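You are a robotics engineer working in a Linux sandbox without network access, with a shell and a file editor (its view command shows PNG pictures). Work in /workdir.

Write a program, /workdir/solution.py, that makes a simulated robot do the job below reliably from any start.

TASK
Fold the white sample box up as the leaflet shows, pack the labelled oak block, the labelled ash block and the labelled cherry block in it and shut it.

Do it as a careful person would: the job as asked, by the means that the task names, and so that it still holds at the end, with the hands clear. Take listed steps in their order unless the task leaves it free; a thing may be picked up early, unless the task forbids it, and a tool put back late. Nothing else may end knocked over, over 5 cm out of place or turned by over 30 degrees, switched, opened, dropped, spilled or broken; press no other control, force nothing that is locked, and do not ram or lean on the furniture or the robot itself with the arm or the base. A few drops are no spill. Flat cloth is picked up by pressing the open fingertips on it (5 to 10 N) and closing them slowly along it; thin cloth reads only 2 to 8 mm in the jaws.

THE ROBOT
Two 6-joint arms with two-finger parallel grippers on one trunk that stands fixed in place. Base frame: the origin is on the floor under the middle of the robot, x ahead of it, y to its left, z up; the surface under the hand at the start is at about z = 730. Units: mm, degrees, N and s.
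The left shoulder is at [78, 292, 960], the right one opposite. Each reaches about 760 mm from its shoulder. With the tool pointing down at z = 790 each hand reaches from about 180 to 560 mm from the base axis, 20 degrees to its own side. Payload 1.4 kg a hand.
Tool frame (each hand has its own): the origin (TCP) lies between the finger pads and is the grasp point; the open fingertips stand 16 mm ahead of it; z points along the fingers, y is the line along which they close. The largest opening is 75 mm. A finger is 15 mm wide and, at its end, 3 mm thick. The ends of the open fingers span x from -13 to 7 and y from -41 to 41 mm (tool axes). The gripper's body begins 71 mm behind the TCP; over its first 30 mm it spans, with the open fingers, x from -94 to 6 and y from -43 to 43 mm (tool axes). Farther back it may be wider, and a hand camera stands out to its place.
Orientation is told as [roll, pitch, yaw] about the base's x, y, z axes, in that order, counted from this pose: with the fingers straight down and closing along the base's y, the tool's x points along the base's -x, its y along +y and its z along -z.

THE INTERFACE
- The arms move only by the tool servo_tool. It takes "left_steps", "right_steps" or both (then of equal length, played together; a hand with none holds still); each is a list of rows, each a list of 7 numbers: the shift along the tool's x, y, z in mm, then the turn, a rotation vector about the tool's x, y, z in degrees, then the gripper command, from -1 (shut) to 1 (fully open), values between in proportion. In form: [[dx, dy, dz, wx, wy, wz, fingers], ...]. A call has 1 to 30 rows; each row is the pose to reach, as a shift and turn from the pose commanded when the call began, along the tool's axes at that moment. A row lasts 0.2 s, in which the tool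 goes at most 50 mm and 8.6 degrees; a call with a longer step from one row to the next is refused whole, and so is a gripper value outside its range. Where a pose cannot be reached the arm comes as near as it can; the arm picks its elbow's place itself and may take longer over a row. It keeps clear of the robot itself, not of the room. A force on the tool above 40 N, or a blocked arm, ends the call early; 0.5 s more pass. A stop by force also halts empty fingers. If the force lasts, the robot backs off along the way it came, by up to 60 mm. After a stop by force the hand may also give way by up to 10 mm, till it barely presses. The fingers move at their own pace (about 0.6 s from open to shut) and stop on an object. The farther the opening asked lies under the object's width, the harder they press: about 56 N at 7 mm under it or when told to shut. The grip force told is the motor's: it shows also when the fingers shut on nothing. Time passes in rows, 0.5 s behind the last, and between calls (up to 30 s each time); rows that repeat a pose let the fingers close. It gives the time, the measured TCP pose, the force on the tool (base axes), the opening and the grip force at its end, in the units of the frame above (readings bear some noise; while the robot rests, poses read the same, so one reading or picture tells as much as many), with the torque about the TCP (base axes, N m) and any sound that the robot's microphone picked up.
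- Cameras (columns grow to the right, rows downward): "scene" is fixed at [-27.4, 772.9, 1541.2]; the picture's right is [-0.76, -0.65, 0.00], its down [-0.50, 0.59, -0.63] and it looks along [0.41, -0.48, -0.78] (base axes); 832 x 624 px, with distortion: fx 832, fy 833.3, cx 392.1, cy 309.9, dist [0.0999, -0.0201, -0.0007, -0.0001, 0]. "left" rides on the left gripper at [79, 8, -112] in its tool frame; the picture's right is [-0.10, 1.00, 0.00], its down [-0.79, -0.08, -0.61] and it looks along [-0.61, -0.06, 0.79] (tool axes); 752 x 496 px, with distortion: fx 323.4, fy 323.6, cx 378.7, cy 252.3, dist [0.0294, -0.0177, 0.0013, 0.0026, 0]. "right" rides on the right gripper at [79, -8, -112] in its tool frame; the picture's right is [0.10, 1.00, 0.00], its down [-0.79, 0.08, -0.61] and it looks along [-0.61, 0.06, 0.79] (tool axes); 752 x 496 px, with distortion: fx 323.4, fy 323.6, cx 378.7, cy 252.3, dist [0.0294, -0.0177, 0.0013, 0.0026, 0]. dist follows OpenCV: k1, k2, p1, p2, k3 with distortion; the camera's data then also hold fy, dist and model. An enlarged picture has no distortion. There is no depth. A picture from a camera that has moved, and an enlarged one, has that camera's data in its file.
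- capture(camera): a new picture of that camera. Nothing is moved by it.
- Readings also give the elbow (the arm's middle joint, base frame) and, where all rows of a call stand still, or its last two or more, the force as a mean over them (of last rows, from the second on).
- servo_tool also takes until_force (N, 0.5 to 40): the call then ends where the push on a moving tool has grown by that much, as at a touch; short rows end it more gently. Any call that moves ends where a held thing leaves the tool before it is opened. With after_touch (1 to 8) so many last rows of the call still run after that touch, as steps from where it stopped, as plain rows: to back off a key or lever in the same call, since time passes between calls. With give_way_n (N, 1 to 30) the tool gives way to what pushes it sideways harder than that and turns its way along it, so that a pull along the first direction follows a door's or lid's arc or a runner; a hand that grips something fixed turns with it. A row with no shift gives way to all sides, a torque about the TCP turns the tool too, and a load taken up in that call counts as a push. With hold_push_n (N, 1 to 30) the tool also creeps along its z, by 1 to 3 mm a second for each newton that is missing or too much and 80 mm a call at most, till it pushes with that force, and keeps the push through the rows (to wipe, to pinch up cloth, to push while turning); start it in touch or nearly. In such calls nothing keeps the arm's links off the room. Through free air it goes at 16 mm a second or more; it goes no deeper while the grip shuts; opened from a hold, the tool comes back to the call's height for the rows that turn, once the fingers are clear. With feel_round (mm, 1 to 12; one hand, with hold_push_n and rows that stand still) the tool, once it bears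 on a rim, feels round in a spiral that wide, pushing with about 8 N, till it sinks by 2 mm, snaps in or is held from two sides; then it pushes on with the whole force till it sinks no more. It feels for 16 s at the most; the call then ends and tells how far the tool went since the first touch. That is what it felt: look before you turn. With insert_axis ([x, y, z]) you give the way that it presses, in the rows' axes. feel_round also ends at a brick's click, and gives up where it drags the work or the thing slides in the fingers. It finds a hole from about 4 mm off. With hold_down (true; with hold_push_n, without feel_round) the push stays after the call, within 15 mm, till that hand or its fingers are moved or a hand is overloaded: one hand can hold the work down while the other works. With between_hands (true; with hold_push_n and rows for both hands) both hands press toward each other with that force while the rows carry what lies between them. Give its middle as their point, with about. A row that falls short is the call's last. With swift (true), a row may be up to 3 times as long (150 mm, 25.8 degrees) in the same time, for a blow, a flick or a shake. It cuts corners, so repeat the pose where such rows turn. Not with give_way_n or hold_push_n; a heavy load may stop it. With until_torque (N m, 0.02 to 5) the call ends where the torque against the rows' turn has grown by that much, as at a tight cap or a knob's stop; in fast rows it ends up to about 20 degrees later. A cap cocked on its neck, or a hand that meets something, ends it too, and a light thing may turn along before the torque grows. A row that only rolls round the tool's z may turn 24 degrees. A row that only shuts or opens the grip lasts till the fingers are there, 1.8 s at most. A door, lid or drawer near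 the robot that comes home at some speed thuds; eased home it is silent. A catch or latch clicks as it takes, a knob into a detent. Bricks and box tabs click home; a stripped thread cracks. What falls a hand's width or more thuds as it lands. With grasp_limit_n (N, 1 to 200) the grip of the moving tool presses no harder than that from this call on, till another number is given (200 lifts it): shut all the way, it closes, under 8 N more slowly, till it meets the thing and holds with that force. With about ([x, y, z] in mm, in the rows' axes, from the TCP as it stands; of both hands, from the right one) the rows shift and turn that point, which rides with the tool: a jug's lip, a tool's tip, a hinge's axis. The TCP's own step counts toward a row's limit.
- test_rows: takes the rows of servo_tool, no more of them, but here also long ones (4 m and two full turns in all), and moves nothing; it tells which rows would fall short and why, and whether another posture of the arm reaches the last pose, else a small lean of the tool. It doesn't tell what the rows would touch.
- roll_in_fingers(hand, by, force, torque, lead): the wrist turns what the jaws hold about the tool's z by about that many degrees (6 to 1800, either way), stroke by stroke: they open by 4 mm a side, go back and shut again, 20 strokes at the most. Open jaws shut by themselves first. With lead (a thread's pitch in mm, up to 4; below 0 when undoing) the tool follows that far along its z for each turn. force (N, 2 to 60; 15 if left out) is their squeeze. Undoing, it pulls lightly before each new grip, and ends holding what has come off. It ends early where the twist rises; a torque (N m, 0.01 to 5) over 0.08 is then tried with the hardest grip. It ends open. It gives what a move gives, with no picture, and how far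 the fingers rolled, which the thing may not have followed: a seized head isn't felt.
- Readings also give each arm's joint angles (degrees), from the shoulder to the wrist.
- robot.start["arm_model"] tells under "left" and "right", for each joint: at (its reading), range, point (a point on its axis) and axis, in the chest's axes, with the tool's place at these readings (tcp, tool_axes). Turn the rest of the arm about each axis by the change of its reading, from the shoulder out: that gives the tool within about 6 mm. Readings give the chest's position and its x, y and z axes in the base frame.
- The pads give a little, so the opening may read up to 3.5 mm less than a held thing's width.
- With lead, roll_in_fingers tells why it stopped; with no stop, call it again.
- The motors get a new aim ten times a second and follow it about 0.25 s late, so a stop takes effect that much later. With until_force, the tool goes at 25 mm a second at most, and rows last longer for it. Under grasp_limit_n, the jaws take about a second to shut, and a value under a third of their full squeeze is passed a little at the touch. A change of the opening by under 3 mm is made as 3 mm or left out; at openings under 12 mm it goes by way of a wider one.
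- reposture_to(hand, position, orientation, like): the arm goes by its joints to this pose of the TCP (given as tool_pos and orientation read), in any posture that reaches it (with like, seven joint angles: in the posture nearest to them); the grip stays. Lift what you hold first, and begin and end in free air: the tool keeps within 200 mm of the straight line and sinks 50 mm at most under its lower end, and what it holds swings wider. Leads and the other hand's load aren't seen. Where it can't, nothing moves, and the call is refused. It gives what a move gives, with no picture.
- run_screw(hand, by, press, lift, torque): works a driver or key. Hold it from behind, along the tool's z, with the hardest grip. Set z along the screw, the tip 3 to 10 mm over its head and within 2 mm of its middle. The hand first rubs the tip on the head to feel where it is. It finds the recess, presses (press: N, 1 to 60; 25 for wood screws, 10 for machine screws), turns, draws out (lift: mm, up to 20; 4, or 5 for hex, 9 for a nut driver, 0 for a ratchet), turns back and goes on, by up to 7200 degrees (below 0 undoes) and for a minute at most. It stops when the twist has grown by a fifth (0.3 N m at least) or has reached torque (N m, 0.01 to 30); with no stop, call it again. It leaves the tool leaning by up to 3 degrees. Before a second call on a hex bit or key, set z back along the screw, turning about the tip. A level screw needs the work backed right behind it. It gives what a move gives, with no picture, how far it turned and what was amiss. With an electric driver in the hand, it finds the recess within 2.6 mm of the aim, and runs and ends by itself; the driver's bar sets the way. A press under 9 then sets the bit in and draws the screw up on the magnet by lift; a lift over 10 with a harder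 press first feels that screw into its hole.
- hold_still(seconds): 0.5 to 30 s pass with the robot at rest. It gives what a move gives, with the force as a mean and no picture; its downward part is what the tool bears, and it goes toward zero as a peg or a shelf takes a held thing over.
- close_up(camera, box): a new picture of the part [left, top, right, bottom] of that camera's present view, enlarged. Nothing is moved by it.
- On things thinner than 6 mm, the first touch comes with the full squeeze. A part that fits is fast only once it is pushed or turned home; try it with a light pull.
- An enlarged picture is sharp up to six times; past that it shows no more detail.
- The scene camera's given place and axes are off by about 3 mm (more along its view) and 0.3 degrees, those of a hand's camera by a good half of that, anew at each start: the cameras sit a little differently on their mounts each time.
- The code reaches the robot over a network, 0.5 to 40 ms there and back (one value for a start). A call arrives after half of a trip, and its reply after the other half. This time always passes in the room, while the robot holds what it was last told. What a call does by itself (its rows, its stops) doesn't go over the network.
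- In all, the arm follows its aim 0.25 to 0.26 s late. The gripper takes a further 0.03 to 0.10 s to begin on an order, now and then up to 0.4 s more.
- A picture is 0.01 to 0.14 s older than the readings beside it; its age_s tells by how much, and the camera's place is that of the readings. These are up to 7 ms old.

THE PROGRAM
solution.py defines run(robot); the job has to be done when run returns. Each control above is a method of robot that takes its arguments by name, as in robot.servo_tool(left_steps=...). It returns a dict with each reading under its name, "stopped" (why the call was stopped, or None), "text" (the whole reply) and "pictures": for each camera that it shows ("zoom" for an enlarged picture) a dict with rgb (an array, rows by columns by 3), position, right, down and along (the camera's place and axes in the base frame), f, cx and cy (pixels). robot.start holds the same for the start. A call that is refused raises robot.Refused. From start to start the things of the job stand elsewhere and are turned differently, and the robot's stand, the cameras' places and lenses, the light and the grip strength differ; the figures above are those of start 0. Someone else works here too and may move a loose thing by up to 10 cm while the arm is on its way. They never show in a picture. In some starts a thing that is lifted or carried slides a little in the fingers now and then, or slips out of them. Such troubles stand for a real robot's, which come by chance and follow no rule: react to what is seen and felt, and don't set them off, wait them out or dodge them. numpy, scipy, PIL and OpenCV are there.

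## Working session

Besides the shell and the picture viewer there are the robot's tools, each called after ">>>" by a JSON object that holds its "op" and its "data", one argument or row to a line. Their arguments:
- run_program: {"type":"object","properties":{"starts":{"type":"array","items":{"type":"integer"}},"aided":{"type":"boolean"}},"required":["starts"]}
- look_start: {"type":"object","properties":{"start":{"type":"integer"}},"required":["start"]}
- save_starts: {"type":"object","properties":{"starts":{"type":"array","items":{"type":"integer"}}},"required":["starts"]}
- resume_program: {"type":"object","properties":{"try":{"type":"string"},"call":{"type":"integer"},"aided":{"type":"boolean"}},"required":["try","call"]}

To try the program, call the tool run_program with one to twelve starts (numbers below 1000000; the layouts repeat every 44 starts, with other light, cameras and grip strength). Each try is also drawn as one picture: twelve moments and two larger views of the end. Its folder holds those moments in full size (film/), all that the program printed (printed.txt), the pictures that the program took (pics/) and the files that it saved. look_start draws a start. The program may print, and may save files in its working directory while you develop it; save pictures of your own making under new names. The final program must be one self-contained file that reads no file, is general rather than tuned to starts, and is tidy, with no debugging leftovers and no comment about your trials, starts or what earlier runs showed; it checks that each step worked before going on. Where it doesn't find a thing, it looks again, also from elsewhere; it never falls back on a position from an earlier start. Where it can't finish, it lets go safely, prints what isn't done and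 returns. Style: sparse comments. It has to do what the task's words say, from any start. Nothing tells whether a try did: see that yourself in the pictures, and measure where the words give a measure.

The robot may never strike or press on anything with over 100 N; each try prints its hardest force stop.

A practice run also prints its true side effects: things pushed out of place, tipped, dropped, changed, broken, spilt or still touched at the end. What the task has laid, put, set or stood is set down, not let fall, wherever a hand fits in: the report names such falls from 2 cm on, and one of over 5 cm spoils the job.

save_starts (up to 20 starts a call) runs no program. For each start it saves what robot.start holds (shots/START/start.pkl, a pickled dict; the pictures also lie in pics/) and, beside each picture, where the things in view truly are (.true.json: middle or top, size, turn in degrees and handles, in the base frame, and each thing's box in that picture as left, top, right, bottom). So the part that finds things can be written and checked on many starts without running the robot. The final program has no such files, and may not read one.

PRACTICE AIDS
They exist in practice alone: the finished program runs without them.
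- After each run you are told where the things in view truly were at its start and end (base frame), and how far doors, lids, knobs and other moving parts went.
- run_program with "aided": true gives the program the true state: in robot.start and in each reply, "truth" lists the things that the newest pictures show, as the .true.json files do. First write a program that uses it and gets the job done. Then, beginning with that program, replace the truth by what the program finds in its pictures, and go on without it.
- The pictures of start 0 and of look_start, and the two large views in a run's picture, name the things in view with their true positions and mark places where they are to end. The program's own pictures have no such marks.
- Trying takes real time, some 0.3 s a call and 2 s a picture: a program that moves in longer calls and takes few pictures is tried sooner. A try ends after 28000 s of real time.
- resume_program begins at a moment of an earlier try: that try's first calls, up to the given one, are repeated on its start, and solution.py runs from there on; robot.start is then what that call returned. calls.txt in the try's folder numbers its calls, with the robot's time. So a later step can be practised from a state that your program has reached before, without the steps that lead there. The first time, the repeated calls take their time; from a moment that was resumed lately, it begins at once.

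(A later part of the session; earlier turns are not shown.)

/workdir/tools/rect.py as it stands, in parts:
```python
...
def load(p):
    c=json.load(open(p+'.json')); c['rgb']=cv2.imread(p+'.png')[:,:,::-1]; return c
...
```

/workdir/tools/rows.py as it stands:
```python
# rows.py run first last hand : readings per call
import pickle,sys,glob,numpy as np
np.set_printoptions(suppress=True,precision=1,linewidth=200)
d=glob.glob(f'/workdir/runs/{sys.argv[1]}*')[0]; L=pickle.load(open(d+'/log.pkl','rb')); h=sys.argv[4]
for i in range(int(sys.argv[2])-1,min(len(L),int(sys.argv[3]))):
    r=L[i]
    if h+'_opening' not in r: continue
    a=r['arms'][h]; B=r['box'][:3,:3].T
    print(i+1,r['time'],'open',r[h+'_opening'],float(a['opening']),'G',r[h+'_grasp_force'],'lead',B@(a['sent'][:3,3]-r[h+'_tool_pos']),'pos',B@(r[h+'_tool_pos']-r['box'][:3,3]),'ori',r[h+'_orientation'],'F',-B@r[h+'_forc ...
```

```bash
cd /workdir; python3 tools/brief.py 076_start12 720 | cut -c1-520 | sed 's/hard //g; s/!! stopped in row [0-9]* (right hand): the held thing left the *to*//g'; python3 - <<'E'
import pickle,numpy as np
np.set_printoptions(suppress=True,precision=1,linewidth=200)
for s,a,b in ((1,700,712),(4,680,689)):
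  L=pickle.load(open(f'/workdir/runs/076_start{s}/log.pkl','rb'))
  for r in L[a:b]:
    if 'left_force' in r: print(r['n'],r['time'],r['kind'],'L',r['left_force'],np.round(r['arms']['left']['sent'][:3,3]-r['left_tool_pos']),'R',r['right_force'],r['right_opening'],(r.get('stopped') or '')[:200])
E
```

```text
> side+~73 side-~84 
727 Wall side+ L [0,1,-30] s15 at [446 95 -8] wall 2.1 56.2; > side+~83 
743 Roll front R [0,1,10,0] s23 at [439 91 -8] rolled 46.2 1.3 p210 fe-=89 side-=86 front=88 top=53 inner=92 fe+=89 side+=86;  8.4 55.8; down 9.1 12.9 p211 side-=88 front=90 top=60 inner=119 side+=88; !! stopped in row 1 (left hand): the force on the tool passe TROUBLE the right arm was stopped p212 top=50 inner=111 box(446, 94, -7, 0) > front~46 inner~-4 BAD front:47/88 inner:-4/151 tuck:9/0 fe+:67/90 wing+:103/1 side-:82/88 fe-:82/90 > front~90 inne
821 END t1354 cpu100 wall1493 mem465
702 1205.7 servo_tool  L [-1.6, 2.9, 23.3] [-53.  45. -39.] R [3.1, 4.3, 0.4] 18.5 
703 1207.8 servo_tool  L [-2.9, 4.0, 23.5] [-53.  45. -40.] R [2.0, 2.9, -3.7] 8.4 
704 1212.5 servo_tool  L [-1.4, 3.1, 23.8] [-53.  46. -39.] R [1.7, 2.2, -2.4] 8.4 
705 1214.4 servo_tool  L [-1.9, 3.8, 22.8] [-53.  46. -39.] R [0.8, 1.4, -0.4] 8.9 
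706 1218.4 servo_tool  L [-2.6, 2.7, 23.5] [-53.  46. -40.] R [0.3, 1.3, 16.1] 8.9 
707 1220.9 servo_tool  L [-2.2, 3.4, 24.1] [-53.  46. -40.] R [2.9, 2.6, -2.3] 8.9 
709 1221.7 servo_tool  L [0.1, 0.4, -0.7] [-58.  52. -44.] R [0.8, 1.1, 0.3] 22.2 stopped in row 1 (left hand): the force on the tool passed its limit at 40 N (the readings are from after the stop); the commanded pose is now the measured one
711 1222.6 servo_tool  L [0.7, 1.7, 0.8] [ 4. -3.  1.] R [1.3, 0.6, -0.4] 22.2 
712 1223.7 servo_tool  L [-2.9, 0.9, 1.9] [ 5. -3.  1.] R [1.7, 1.0, 0.0] 22.2 
681 1154.4 servo_tool  L [-1.7, 0.5, 26.9] [-40.  20. -28.] R [4.3, 5.2, -4.0] 8.4 
682 1159.2 servo_tool  L [-2.5, 0.8, 27.7] [-40.  20. -28.] R [4.3, 5.1, -3.1] 8.4 
683 1161.3 servo_tool  L [-1.9, 0.4, 26.9] [-40.  21. -28.] R [4.4, 6.9, 0.0] 9.0 
684 1165.8 servo_tool  L [-2.2, -0.2, 27.2] [-41.  20. -28.] R [-2.1, -2.6, 14.7] 9.0 
685 1168.8 servo_tool  L [-1.8, 0.3, 28.3] [-40.  21. -28.] R [0.8, 1.7, -1.9] 9.0 
687 1169.6 servo_tool  L [-0.8, -0.2, 3.7] [-43.  26. -34.] R [-1.5, -1.7, -0.3] 22.0 stopped in row 1 (left hand): the force on the tool passed its limit at 40 N (the readings are from after the stop); the commanded pose is now the measured one
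689 1170.4 servo_tool  L [-1.5, 0.5, 5.7] [ 1. -1.  1.] R [-1.4, 0.3, 0.1] 22.0 
```

```bash
cd /workdir; for s in 0 1 2 4 12 17; do grep -A5 'DO Raise' runs/076_start$s/log.txt | grep 'glance\|touch\|edge\| up ' | sed 's/^[0-9]* *//; s/sup.*//; s/  */ /g; s/box(.*//' | tr '\n' ' ' | sed 's/glance/\nS'$s'/g'; done; echo; python3 tools/rows.py 076_start12 473 481 right wall top | cut -c1-260
```

```text
S0 p133 [-2.7 -0.3 -0.1]  touch -4.4 edge g 30.8 2.8 [95.5 -0.2] [65.7 7.5]  up g 30.7 1.9 [63.2 69.6] [33.3 76.5] p134 inner=15 front=34 top=12 side+=79 
S1 p128 [-1.8 -3. -0.1]  touch -2.4 edge g 30.1 2.8 [95.6 0.7] [66.4 8. ]  up g 29.9 1.6 [61.2 73.1] [32. 79.9] p129 front=35 top=12 inner=15 
S2 p171 [-2. -1.8 -0.4]  touch -4.4 edge g 30.8 2.0 [94.4 -0.4] [64.6 7.4]  up g 30.6 1.1 [61.5 71. ] [31.7 77.9] p172 front=35 top=12 inner=16 
S4 p146 [-0.4 -1.9 0.7]  touch 1.5 edge g 30.4 2.7 [97.5 0.4] [68. 7.9]  up g 30.1 0.0 [31.9 80.4] [ 3.5 90.4] p147  
S4 p160 [-3.3 -3.3 -0.1]  touch -2.3 edge g 30.4 2.0 [95.2 3.1] [65.7 10.7]  up g 30.4 1.1 [64.5 69.6] [34.9 76.2] p161 front=31 top=13 inner=16 side+=81 
S12 p135 [-0.7 -2.4 -0.2]  touch -3.6 edge g 30.4 2.0 [96.2 0.7] [66.7 7.9]  up g 30.1 0.1 [35.7 74.6] [ 7. 83.7] p136 front=2 
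S12 p149 [ 0.2 -1.8 -0.1]  edge g 31.1 2.9 [96.2 3.5] [66. 10.9]  up g 30.4 0.1 [30.7 76. ] [ 1.9 85.8] p150 front=4 inner=6 
S12 p163 [-0. -2.3 -0. ]  edge g 29.7 0.1 [56.3 23.3] [28.6 34. ]  up g 29.7 0.1 [27.8 79.3] [-0.1 89.4] p164  
S12 p177 [-0.8 -2.5 0. ]  edge g 30.4 2.5 [94.1 12. ] [64.7 19.4]  up g 29.7 0.0 [30.4 76.3] [ 2.4 86. ] p178 inner=12 
S12 p191 [ 0.2 -1.8 0.1]  edge g 30.4 3.4 [95.1 12.6] [65.6 20. ]  up g 30.1 0.8 [49.5 72.4] [20.4 80.1] p192 front=35 top=13 inner=32 fe+=70 side+=79 
S17 p239 [-1.3 -2.4 -0.1]  touch -3.8 edge g 30.5 2.3 [95.1 1.4] [65.5 8.8]  up g 30.2 1.3 [46.9 78.7] [17.7 86.4] p240 inner=15 front=45 top=12 
474 817.6 open 30.1 30.0 G 0.1 lead [-7.1  0.4 -2.1] pos [  11.1 -162.    70.7] ori [18.5, -0.6, -19.0] F [ 4.1  2.5 -0.9] {'inner wall': 1.7, 'wall top': 0.0, 'back wall': 0.0, 'front wall': -0.0}
475 818.9 open 30.1 30.0 G 0.1 lead [-7.2  0.4 -2.2] pos [  11.2 -162.    70.8] ori [18.5, -0.6, -19.0] F [ 3.8  3.  -1.6] {'inner wall': 1.7, 'wall top': 0.0, 'back wall': 0.0, 'front wall': -0.0}
476 820.2 open 30.1 30.0 G 0.0 lead [-7.3  0.3 -2.2] pos [  11.3 -162.    70.8] ori [18.5, -0.6, -19.0] F [ 3.8  3.5 -0.7] {'inner wall': 1.7, 'wall top': 0.0, 'back wall': 0.0, 'front wall': -0.0}
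477 823.5 open 30.1 30.0 G 0.1 lead [-7.6  0.2 -2.2] pos [  11.6 -161.9   70.8] ori [18.6, -0.6, -19.0] F [ 4.2  3.2 -0.6] {'inner wall': 1.7, 'wall top': 0.0, 'back wall': 0.0, 'front wall': 0.0}
478 825.3 open 30.1 30.0 G 0.1 lead [-12.   -4.9  -7.4] pos [   9.4 -164.3   39.6] ori [18.4, -0.4, -19.3] F [ 0.7 -0.6 -1.7] {'inner wall': 1.7, 'wall top': 0.0, 'front wall': 0.0, 'back wall': 0.0}
479 826.6 open 30.1 30.0 G 0.0 lead [-10.9  -4.   -5.3] pos [   9.2 -164.8   37.6] ori [18.4, -0.4, -19.3] F [-0.4 -0.5 -1.5] {'inner wall': 1.7, 'wall top': 0.0, 'front wall': 0.0, 'back wall': 0.0}
480 827.9 open 30.1 30.0 G 0.2 lead [-7.   0.1  8.1] pos [  10.  -164.2   37.8] ori [18.7, -0.7, -19.4] F [-1.7 -1.7  2.2] {'inner wall': 1.7, 'wall top': 0.0, 'front wall': 0.0, 'back wall': 0.0}
481 830.2 open 29.7 30.0 G 0.0 lead [-14.5 -15.1 -16.6] pos [   6.6 -167.7   23.2] ori [17.5, 0.0, -19.5] F [ 2.3  2.6 -6.6] {'inner wall': 1.7, 'wall top': 0.0, 'front wall': 0.0, 'back wall': 0.0}
```

```bash
cd /workdir
cat src/see.py
```

```text
# ---------------------------------------------------------------- seeing

# Points on edges, the way along each (the face lies to its left), and what they belong to.
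Edges = namedtuple('Edges', 'points along owner cut')


def edges_of(outline, owner=0, creases=(), spacing=7.0, hole=False):
    a = np.array(outline, float)
    b = np.roll(a, -1, 0)
    sense = np.sign(np.sum(a[:, 0] * b[:, 1] - a[:, 1] * b[:, 0])) * (-1 if hole else 1)
    rows = []
    for i, (p, q) in enumerate(zip(a, b)):
        count = int(np.linalg.norm(q - p) / spacing)
        rows += [((*(p + (q - p) * (k + 1) / (count + 1)), 0), (*(sense * unit(q - p)), 0), owner, i not in creases)
                 for k in range(count)]
    return rows


def gathered(rows):
    return Edges(*map(np.array, zip(*rows)))


def picked(table, index):
    return type(table)(*(column[index] for column in table))


def panel_map():
    plan = np.full((560, 320), -1, np.int16)
    for i, panel in enumerate(PANELS.values()):
        cv2.fillPoly(plan, [np.round((np.array(panel[3]) + (160, 200)) * 16).astype(np.int32)], i, shift=4)
    return plan


BLOOM = 0.25  # pixels by which white spreads
NAMES = list(PANELS)
PANEL_MAP = panel_map()
BLANK_EDGES = gathered([row for i, panel in enumerate(PANELS.values()) for row in edges_of(panel[3], i, panel[4])]
                       + [row for slot in SLOTS for row in edges_of(slot, hole=True)])
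CARRIES = np.array([[name in family(crease) for crease in CREASES] for name in NAMES])


def box_edges(box, angles, eye, names=NAMES):
    """The edges of these panels at which white card meets something else, as seen from the eye."""
    frames = box @ np.array(list(panel_frames(angles).values()))
    points, along, owner, cut = picked(BLANK_EDGES, np.isin(BLANK_EDGES.owner, [NAMES.index(name) for name in names]))
    R, p = frames[:, :3, :3], frames[:, :3, 3]
    eyes = np.einsum('ki,kij->kj', eye - p, R)
    facing = np.sign(eyes[owner, 2:] - CARD / 2)
    out = np.cross(along, UP)
    probes, points = points + 2.5 * out + UP * CARD / 2, points + UP * (1 + facing) * CARD / 2
    sight = eyes[owner] - points
    distance = np.linalg.norm(sight, axis=1)
    stripe = cut & ((sight * out).sum(1) > 0.22 * distance)
    points, along, probes = (np.einsum('nij,nj->ni', R[owner], x) for x in (points, along * facing, probes))
    rays = (probes + p[owner] - eye) @ R
    with np.errstate(all='ignore'):
        share = (CARD / 2 - eyes[:, 2:]) / rays[..., 2]
        hits = np.nan_to_num(eyes[:, None, :2] + share[..., None] * rays[..., :2] + (160.5, 200.5)).clip(0, (319, 559)).astype(int)
    index = np.arange(len(NAMES))[:, None]
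    met = (PANEL_MAP[hits[..., 1], hits[..., 0]] == index) & (index != owner) & (share > 0)
    hidden = (met & (share < 1 - 2 / distance)).any(0)
    return picked(Edges(points + p[owner], along, owner, cut), ~hidden & (stripe | ~met.any(0)))


class View:
    """A picture, with the distance from each pixel to the nearest white edge of each direction."""
    BINS = 12

    def __init__(self, cell, name, picture):
        self.cell, self.name, self.arm, self.slip = cell, name, cell.arms.get(name), np.zeros(6)
        self.f, self.centre = vec(picture['f'], picture.get('fy', picture['f'])), vec(picture['cx'], picture['cy'])
        self.rgb, self.mount = np.ascontiguousarray(picture['rgb']), camera_pose(picture)
        self.size = vec(*self.rgb.shape[1::-1])
        if picture.get('dist') is not None:
            K = np.r_[np.c_[np.diag(self.f), self.centre], [UP]]
            maps = cv2.initUndistortRectifyMap(K, np.array(picture['dist']), None, K, self.rgb.shape[1::-1], cv2.CV_32F)
            self.rgb = cv2.remap(self.rgb, *maps, cv2.INTER_CUBIC, borderMode=cv2.BORDER_REPLICATE)
        if self.arm:
            self.q = self.arm.kin.inverse((self.mount @ inv(self.arm.mount))[None])[0][0]
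            self.mount = self.arm.mount
        self.locate()
        logs = np.log(cv2.GaussianBlur(self.rgb.astype(np.float32), (0, 0), 0.8) + 15)
        self.white = logs[..., 2] - 0.72 * logs[..., 0]
        self.covered = self.cover()
        self.distances = self.chamfer()

    def locate(self):
        self.carrier, self.axes, self.pivots = self.arm.kin.chain(self.q + self.arm.offset) if self.arm else (np.eye(4), 0, 0)
        error = self.cell.mount_errors[self.name] + self.slip
        self.pose = self.carrier @ T(rv(error[3:]) @ self.mount[:3, :3], self.mount[:3, 3] + error[:3])
        self.eye = self.pose[:3, 3]

    def project(self, points):
        """Pixels and depths."""
        local = (points - self.eye) @ self.pose[:3, :3]
        return local[..., :2] / np.maximum(local[..., 2:], 1) * self.f + self.centre, local[..., 2]

    def cover(self):
        mask = np.zeros(self.white.shape, np.uint8)
        for arm in self.cell.arms.values():
            centres = balls(arm, arm.pose()[None], arm.read('opening'))[0]
            for centre, radius, pixel, depth in zip(centres, RADII, *self.project(centres)):
                if depth > radius + 8 and np.abs(pixel).max() < 5000:
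                    size = self.f[0] * (radius + 2 + 5 * (arm is not self.arm)) * np.linalg.norm(centre - self.eye) / depth ** 2
                    cv2.circle(mask, tuple(np.round(pixel).astype(int).tolist()), int(size), 1, -1)
        slab = np.stack(np.meshgrid(np.linspace(-150, 170, 17), np.linspace(-435, 435, 30), (810, 857)), -1).reshape(-1, 3)
        pixels, depth = self.project(slab)
        if (depth > 30).any():
            cv2.fillConvexPoly(mask, cv2.convexHull(pixels[depth > 30].astype(np.int32)), 1)
        mask[:3], mask[-3:], mask[:, :3], mask[:, -3:] = 1, 1, 1, 1
        return mask > 0

    def chamfer(self):
        dx, dy = (cv2.Sobel(self.white, cv2.CV_32F, *order) * 125 for order in ((1, 0), (0, 1)))
        edges = cv2.Canny(dx.astype(np.int16), dy.astype(np.int16), 26, 42, L2gradient=True) > 0
        rows, columns = np.nonzero(edges & ~self.covered)
        bins = np.arctan2(dy[rows, columns], dx[rows, columns]) / (2 * np.pi) * self.BINS
        maps = np.empty((self.BINS, *edges.shape), np.uint8)
        for k in range(self.BINS):
            mine, blank = np.abs(wrap(bins - k, self.BINS)) < 0.85, np.ones(edges.shape, np.uint8)
            blank[rows[mine], columns[mine]] = 0
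            maps[k] = np.minimum(4 * cv2.distanceTransform(blank, cv2.DIST_L2, 3), 255)
        return maps

    def spots(self, points, along):
        """For edge points: pixels, the way to the white side, pixels per mm, and how much each counts."""
        pixels, depth = self.project(points)
        step = self.project(points + along)[0] - pixels
        length = np.linalg.norm(step, axis=-1) + 1e-9
        x, y = np.moveaxis((pixels + 0.5).clip(0, self.size - 1).astype(int), -1, 0)
        seen = (depth > 25) & ~self.covered[y, x]
        return pixels, step[..., ::-1] * (1, -1) / length[..., None], self.f[0] / np.maximum(depth, 25), seen * np.minimum(length * 1.4, 1)

    def evidence(self, points, along, slack):
        """How well the picture bears each edge point out, give or take `slack` mm, and how much it counts."""
        pixels, inward, scale, weight = self.spots(points, along)
        x, y = np.moveaxis((pixels + 0.5).clip(0, self.size - 1).astype(int), -1, 0)
        k = np.round(np.arctan2(inward[..., 1], inward[..., 0]) / (2 * np.pi) * self.BINS).astype(int) % self.BINS
        return np.exp(-0.5 * (self.distances[k, y, x] / 4 / np.minimum(0.7 + slack * scale, 24)) ** 2), weight

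    def score(self, points, along, slack, chance=0.3):
        found, weight = self.evidence(points, along, slack)
        return ((found - chance) * weight).sum(-1)

    def misfits(self, edges, slack):
        """How far (mm) the picture's edge lies from each edge point, and how moving the point shortens that."""
        pixels, inward, scale, weight = self.spots(edges.points, edges.along)
        reach = np.minimum(1.5 + slack * scale, 40)[:, None]
        steps = np.linspace(-1, 1, int(np.median(reach)) * 4 + 9) * 1.5 * reach

        def whiteness(shift):
            where = pixels[:, None] + (steps + shift)[..., None] * inward[:, None]
            return map_coordinates(self.white, (where[..., 1], where[..., 0]), order=1, mode='nearest')
        rise = whiteness(0.75) - whiteness(-0.75)
        peak = (rise[:, 1:-1] >= rise[:, :-2]) & (rise[:, 1:-1] > rise[:, 2:]) & (rise[:, 1:-1] > 0.045)
        merit = peak * np.minimum(rise[:, 1:-1], 0.16) * np.exp(-0.5 * (steps[:, 1:-1] / reach * 1.5) ** 2)
        i, k = np.arange(len(rise)), merit.argmax(1) + 1
        before, top, after = rise[i, k - 1], rise[i, k], rise[i, k + 1]
        shift = steps[i, k] + (steps[:, 1] - steps[:, 0]) * np.clip((after - before) / (2 * (2 * top - before - after) + 1e-9), -1, 1)
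        pull = np.c_[inward, -(inward * (pixels - self.centre) / self.f).sum(1)] @ self.pose[:3, :3].T
        return (shift + BLOOM) / scale, pull, weight * peak.any(1), scale


def camera_pose(picture):
    return T(squared(np.array([picture['right'], picture['down'], picture['along']]).T), picture['position'])


def turning(points, pull, axes, pivots):
    """How much a degree about each axis moves each point along its pull."""
    return np.radians(np.cross(points, pull) @ axes.T + pull @ np.cross(pivots, axes).T)


def search(views, edges, frame, span, turn, step):
    """The best place for a rigid thing within a span and turn of the frame; edges tells its edges from an eye."""
    xs, ys = (np.arange(-(s // step), s // step + 1) * step for s in np.broadcast_to(span, 2))
    shifts = np.stack(np.meshgrid(xs, ys, [0.0]), -1).reshape(-1, 1, 3)
    yaws = np.linspace(-turn, turn, 2 * int(np.ceil(turn * 3.5 / step)) + 1)
    scores = np.zeros((len(yaws), len(shifts)))
    for view in views:
        points, along = edges(view.eye)[:2]
        some = slice(None, None, 1 + len(points) // 90)
        for row, yaw in zip(scores, yaws):
            M = about(frame[:3, 3], UP * yaw)
            row += some.step * view.score(apply(M, points[some]) + shifts, along[some] @ M[:3, :3].T, 0.7 * step, 0.35)
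    i, k = np.unravel_index(scores.argmax(), scores.shape)
    return T(p=shifts[k, 0]) @ about(frame[:3, 3], UP * yaws[i]) @ frame, scores[i, k]


SLIP = {'scene': np.repeat([0.3, 0.02], 3), 'left': np.repeat([0.8, 0.13], 3), 'right': np.repeat([0.8, 0.13], 3)}
MOUNT = {'scene': np.repeat([6.0, 0.4], 3), 'left': np.repeat([2.5, 0.2], 3), 'right': np.repeat([2.5, 0.2], 3)}


def refine(cell, views, slacks, leeway, calibrate=False, shift=30.0, names=NAMES):
    """Fits the box's place and creases to the views, with the arms' and cameras' errors if asked; gives the doubts left."""
    place, angles = vec(*cell.box[:2, 3], yaw_of(cell.box)), vec(*(cell.angles[name] for name in CREASES))
    unknowns = {'place': (place, place.copy(), shift * vec(1, 1, 0.3)),
                'angles': (angles, angles.copy(), vec(*(leeway.get(name, 0.01) for name in CREASES)))}
    for view in views:
        unknowns[view] = view.slip, 0.0, SLIP[view.name]
        if calibrate:
            unknowns[view.name] = cell.mount_errors[view.name], 0.0, MOUNT[view.name]
            if view.arm:
                unknowns[view.arm] = view.arm.offset, 0.0, np.full(6, 1.5)
    ends = np.cumsum([len(values) for values, _, _ in unknowns.values()])
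    column = {key: slice(end - len(unknowns[key][0]), end) for key, end in zip(unknowns, ends)}
    firmness = np.concatenate([spread for _, _, spread in unknowns.values()]) ** -2.0
    for slack in slacks:
        frames = panel_frames(cell.angles)
        hinges = [(cell.box @ frames[name], *PANELS[name][1:3]) for name in CREASES]
        axes = np.array([M[:3, :2] @ axis for M, _, axis in hinges])
        pivots = np.array([apply(M, (*point, CARD / 2)) for M, point, _ in hinges])
        rows, errors, weights, noises = [], [], [], []
        for view in views:
            edges = box_edges(cell.box, cell.angles, view.eye, names)
            error, pull, weight, scale = view.misfits(edges, slack)
            J, R = np.zeros((len(error), ends[-1])), view.carrier[:3, :3]
            J[:, column['place']] = np.c_[pull[:, :2], turning(edges.points, pull, UP[None], cell.box[None, :3, 3])]
            J[:, column['angles']] = turning(edges.points, pull, axes, pivots) * CARRIES[edges.owner]
            J[:, column[view]] = -np.c_[pull @ R, turning(edges.points, pull, R.T, view.eye[None])]
            if calibrate:
                J[:, column[view.name]] = J[:, column[view]]
                if view.arm:
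                    J[:, column[view.arm]] = -turning(edges.points, pull, view.axes, view.pivots)
            rows, errors, weights = rows + [J], errors + [error], weights + [weight]
            noises.append(0.4 / scale + np.where(edges.cut, 0.25, 1.5) + slack / 6)
        J, error, weight, noise = map(np.concatenate, (rows, errors, weights, noises))
        strain = np.concatenate([middle - values for values, middle, _ in unknowns.values()]) * firmness
        change = np.zeros(ends[-1])
        for wide in (4, 2, 1.5, 1, 1):
            weighted = J.T * (0.3 * weight / (noise ** 2 + ((error - J @ change) / wide) ** 2))
            information = weighted @ J + np.diag(firmness)
            change = np.linalg.solve(information, weighted @ error + strain)
        for key, (values, _, _) in unknowns.items():
            values += change[column[key]]
        cell.box = flat_pose(*place)
        cell.angles.update(zip(CREASES, angles))
        for view in views:
            view.locate()
    return dict(zip(['x', 'y', 'yaw'] + CREASES, np.sqrt(np.diag(np.linalg.inv(information)))))


def support(cell, views, names=NAMES):
    """How many edge points of these panels the views bear out, and which share that is of those in sight."""
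    found = total = 0.0
    for view in views:
        edges = box_edges(cell.box, cell.angles, view.eye, names)
        evidence, weight = view.evidence(edges.points, edges.along, np.where(edges.cut, 1.0, 2.5))
        found, total = found + evidence @ weight, total + weight.sum()
    return found, found / (total + 1e-6)


def register(cell, views, view):
    """Adds a view of the flat blank to those from which the arms' and cameras' errors are learnt."""
    view.locate()
    seen, score = search([view], lambda eye: box_edges(cell.box, cell.angles, eye), cell.box, 54, 10, 9)
    if score < 15:
        return
    back, R = cell.box @ inv(seen), view.carrier[:3, :3]
    view.slip[:] = np.r_[(apply(back, view.eye) - view.eye) @ R, turn_of(back[:3, :3]) @ R]
    view.locate()
    views.append(view)
    refine(cell, views, (9, 7, 5, 3, 2, 1.5), {}, True)
    if support(cell, [view])[1] < 0.6:
        views.pop().slip[:] = 0
        refine(cell, views, (7, 5, 3, 2, 1.5), {}, True)


def bent(name, angle):
    """The wall top is too narrow to be told from the inner wall, so the two share one bend."""
    top = float(np.clip(0.8 * (angle - 8), 0, 87))
    return {'top': top, 'inner': angle - top} if name == 'inner' else {name: angle}


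def bend_of(angles, name):
    return angles[name] + (angles['top'] if name == 'inner' else 0)


def scan(cell, views, angles, name, loose):
    """The angles of this crease, and of those beyond it, that the views bear out best."""
    def score(trial):
        return sum(view.score(*box_edges(cell.box, trial, view.eye, names)[:2], 2.0) for view in views)
    names = [other for other in NAMES if not any(other in family(crease) for crease in loose if crease in family(name)[1:])]
    now, options = bend_of(angles, name), [angles]
    if name in loose:
        low, high = (-90, 140) if 'ear' in name else (0, 190) if name == 'inner' else (-25, 140) if name == 'lid' else (0, 140)
        trials = np.arange(low, high, 1.5 if name == 'lid' else 3.0)
        options = [{**angles, **bent(name, angle)} for angle in trials]
        scores = np.r_[-np.inf, [score(option) for option in options] - 0.03 * np.abs(trials - now), -np.inf]
        peaks = np.flatnonzero((scores[1:-1] >= scores[:-2]) & (scores[1:-1] > scores[2:]) & (scores[1:-1] > scores.max() - 6))
        options = [options[i] for i in sorted(peaks, key=lambda i: -scores[i + 1])[:3]]
    for child in family(name)[1:]:
        if child != 'top' and PANELS[child][0] in (name, 'top'):
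            options = [scan(cell, views, option, child, loose) for option in options]
    names = NAMES
    return max(options, key=score) if len(options) > 1 else options[0]


def locate(cell, views, names=NAMES):
    """Finds the box by these panels: near its last place or, if the views don't bear that out, farther off."""
    def edges(eye):
        return box_edges(cell.box, cell.angles, eye, names)
    last = cell.box
    near, score = cell.box, _ = search(views, edges, last, 20, 6, 4)
    refine(cell, views, (4, 2.5), {}, names=names)
    if support(cell, views, names)[1] < 0.72:
        far, rival = search(views, edges, search(views, edges, last, 130, 40, 10)[0], 12, 4, 4)
        cell.box = far if rival > score else near
        refine(cell, views, (4, 2.5), {}, names=names)


def track(cell, views, worked):
    """Finds the box and its creases again; those that were worked on may stand anyhow. Gives the doubts left."""
    locate(cell, views, [name for name in NAMES if not any(name in family(crease) for crease in worked)])
    loose = set(worked)
    for _ in range(2):
        for name in ('side+', 'side-', 'front', 'back'):
            cell.angles = dict(scan(cell, views, cell.angles, name, loose))
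        leeway = {name: 10.0 if name in loose | {'top'} else 3.0 for name in CREASES if name not in cell.locked}
        doubts = refine(cell, views, (3, 2, 1.5), leeway)
        amiss = {name for name in set(leeway) - {'top'} for found, share in [support(cell, views, [name])]
                 if share < 0.5 and found > 8 * share + 1e-3}
        if amiss <= loose:
            break
        loose |= amiss
    return doubts
```

```bash
cd /workdir; python3 - <<'E'
import pickle,numpy as np
np.set_printoptions(suppress=True,precision=1,linewidth=200)
for s,a,b in ((1,703,709),(4,682,687),(12,773,779),(12,250,254),(17,79,83)):
  L=pickle.load(open(f'/workdir/runs/076_start{s}/log.pkl','rb'))
  for r in L[a:b]:
    if 'left_force' in r: print(s,r['n'],r['time'],'L',r['left_force'],r['left_opening'],r['left_grasp_force'],r['left_tool_pos'],'R',r['right_opening'],r['right_grasp_force'])
E
grep -B4 'force on the tool' runs/076_start12/log.txt | head -5 | cut -c1-150; grep -B4 'force on the tool' runs/076_start17/log.txt | cut -c1-150; sed -n '/^779 /,$p' runs/076_start12/log.txt | cut -c1-220
```

```text
1 704 1212.5 L [-1.4, 3.1, 23.8] 28.4 0.1 [304.9, 101.3, 742.4] R 8.4 40.7
1 705 1214.4 L [-1.9, 3.8, 22.8] 28.4 0.1 [305.1, 101.2, 742.4] R 8.9 12.3
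1 706 1218.4 L [-2.6, 2.7, 23.5] 28.4 0.1 [305.3, 100.8, 742.5] R 8.9 12.6
1 707 1220.9 L [-2.2, 3.4, 24.1] 28.4 0.0 [305.3, 100.8, 742.6] R 8.9 12.4
1 709 1221.7 L [0.1, 0.4, -0.7] 28.4 0.1 [310.3, 94.8, 747.2] R 22.2 1.4
4 683 1161.3 L [-1.9, 0.4, 26.9] 31.3 0.3 [321.7, 224.4, 753.6] R 9.0 12.4
4 684 1165.8 L [-2.2, -0.2, 27.2] 31.3 0.5 [321.9, 224.5, 753.6] R 9.0 13.3
4 685 1168.8 L [-1.8, 0.3, 28.3] 31.3 0.4 [321.8, 224.4, 753.6] R 9.0 13.2
4 687 1169.6 L [-0.8, -0.2, 3.7] 31.0 0.0 [323.9, 218.5, 759.8] R 22.0 0.0
12 774 1250.9 L [0.0, 1.9, 23.0] 28.3 0.1 [449.3, 161.7, 745.3] R 8.4 55.6
12 775 1253.0 L [0.2, 0.4, 20.7] 28.3 0.1 [449.3, 161.6, 745.2] R 8.8 11.7
12 776 1257.8 L [0.4, 1.2, 20.8] 28.3 0.0 [449.4, 161.6, 745.1] R 8.8 12.4
12 777 1260.9 L [-0.7, 2.2, 22.7] 28.3 0.1 [449.3, 161.5, 745.6] R 9.1 12.9
12 779 1261.7 L [0.5, -0.4, 0.8] 28.3 0.1 [451.7, 158.4, 749.5] R 22.4 2.4
12 251 446.7 L [1.9, -0.3, 14.9] 71.8 0.0 [330.5, 251.0, 745.2] R 74.9 0.1
12 252 447.4 L [-6.7, 1.5, 12.9] 71.8 0.1 [329.8, 249.8, 745.2] R 74.9 0.0
12 253 448.5 L [-4.0, 1.0, 12.8] 64.8 0.0 [332.3, 248.4, 745.2] R 74.9 0.0
12 254 453.6 L [-0.5, 1.5, 2.4] 15.0 12.8 [328.5, 254.0, 764.5] R 74.9 0.2
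17 80 137.3 L [-2.7, 2.9, 21.8] 72.0 0.0 [380.3, 109.7, 744.0] R 75.0 0.0
17 81 139.9 L [-4.0, 1.1, 20.4] 66.1 9.6 [383.2, 112.0, 744.1] R 75.0 0.1
17 82 146.5 L [-5.8, -1.0, 20.7] 58.8 7.3 [391.1, 114.4, 755.2] R 75.0 0.0
17 83 148.1 L [2.6, -1.1, 0.7] 49.0 0.0 [385.1, 114.0, 761.5] R 75.0 0.1
245 -- ck
245 DO Nip side- left [-60.0, -1.0, 0.0, 0.0] score 17 at [384. 127. -36.]
249   glance p77 [-0.4 -0.7 -0.4] sup 90 0.98
251    touch 0.2
254   !! stopped in row 23 (left hand): the force on the tool passed its limit at 40 
70 DO Pinch side- left [60.0, 1.0, 0.0, 0.0] score 15 at [465. 207.  21.]
75   glance p30 [-2.1 -0.9 -0.2] sup 77 0.96
79    touch 0.8
81    shut g 66.1 9.6 [49. -2.] [-17.1  -0.2] 
83   !! stopped in row 6 (left hand): the force on the tool passed its limit at 40  
779   !! stopped in row 1 (left hand): the force on the tool passed its limit at 40  
779 TROUBLE the right arm was stopped
780    peek p212 top=50 inner=111 box(446, 94, -7, 0)
794 check p215 t1282 sup 23 0.08 err [ -51.7 -110.5   36.9] front~46.7+-6.2 inner~-4.2+-9.3 | front=88 top=44 inner=107 back=-4 lid=-2 box(377, 70, -4, 13) BAD front:47/88 inner:-4/151 tuck:9/0 fe+:67/90 wing+:103/1 side
800 check p218 t1289 sup 61 0.13 err [-42.4 104.9  22.8] front~90.0+-10.0 inner~111.0+-10.0 | be-=76 box(327, 86, -30, 16) BAD inner:111/151 fe+:65/90 be+:12/69 fe-:82/90 be-:-56/76
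803   !! stopped in row 13 (right hand): the held thing left the tool; the commanded 
809 check p221 t1315 sup 54 0.13 err [  27.6  260.9 -118.3] front~108.0+-10.0 inner~111.0+-10.0 | front=90 top=50 inner=119 back=2 lid=1 box(275, -38, 127, 54) BAD front:108/90 inner:111/169 back:110/2 tuck:46/0 side-:81
812   !! stopped in row 8 (right hand): the held thing left the tool; the commanded  
817 check p224 t1335 sup 42 0.07 err [-124.7   71.6  -68.8] front~2.2+-4.8 inner~8.7+-9.0 | front=87 top=46 inner=101 box(435, -99, 103, 42) BAD front:2/87 inner:9/147 back:127/2 side+:43/88 fe+:67/90 be+:6/69 wing+:19/1
820   !!  thud, thud
821    peek p225  box(-286, -343, 97, 177)
821 END t1354 cpu100 wall1493 mem465
```

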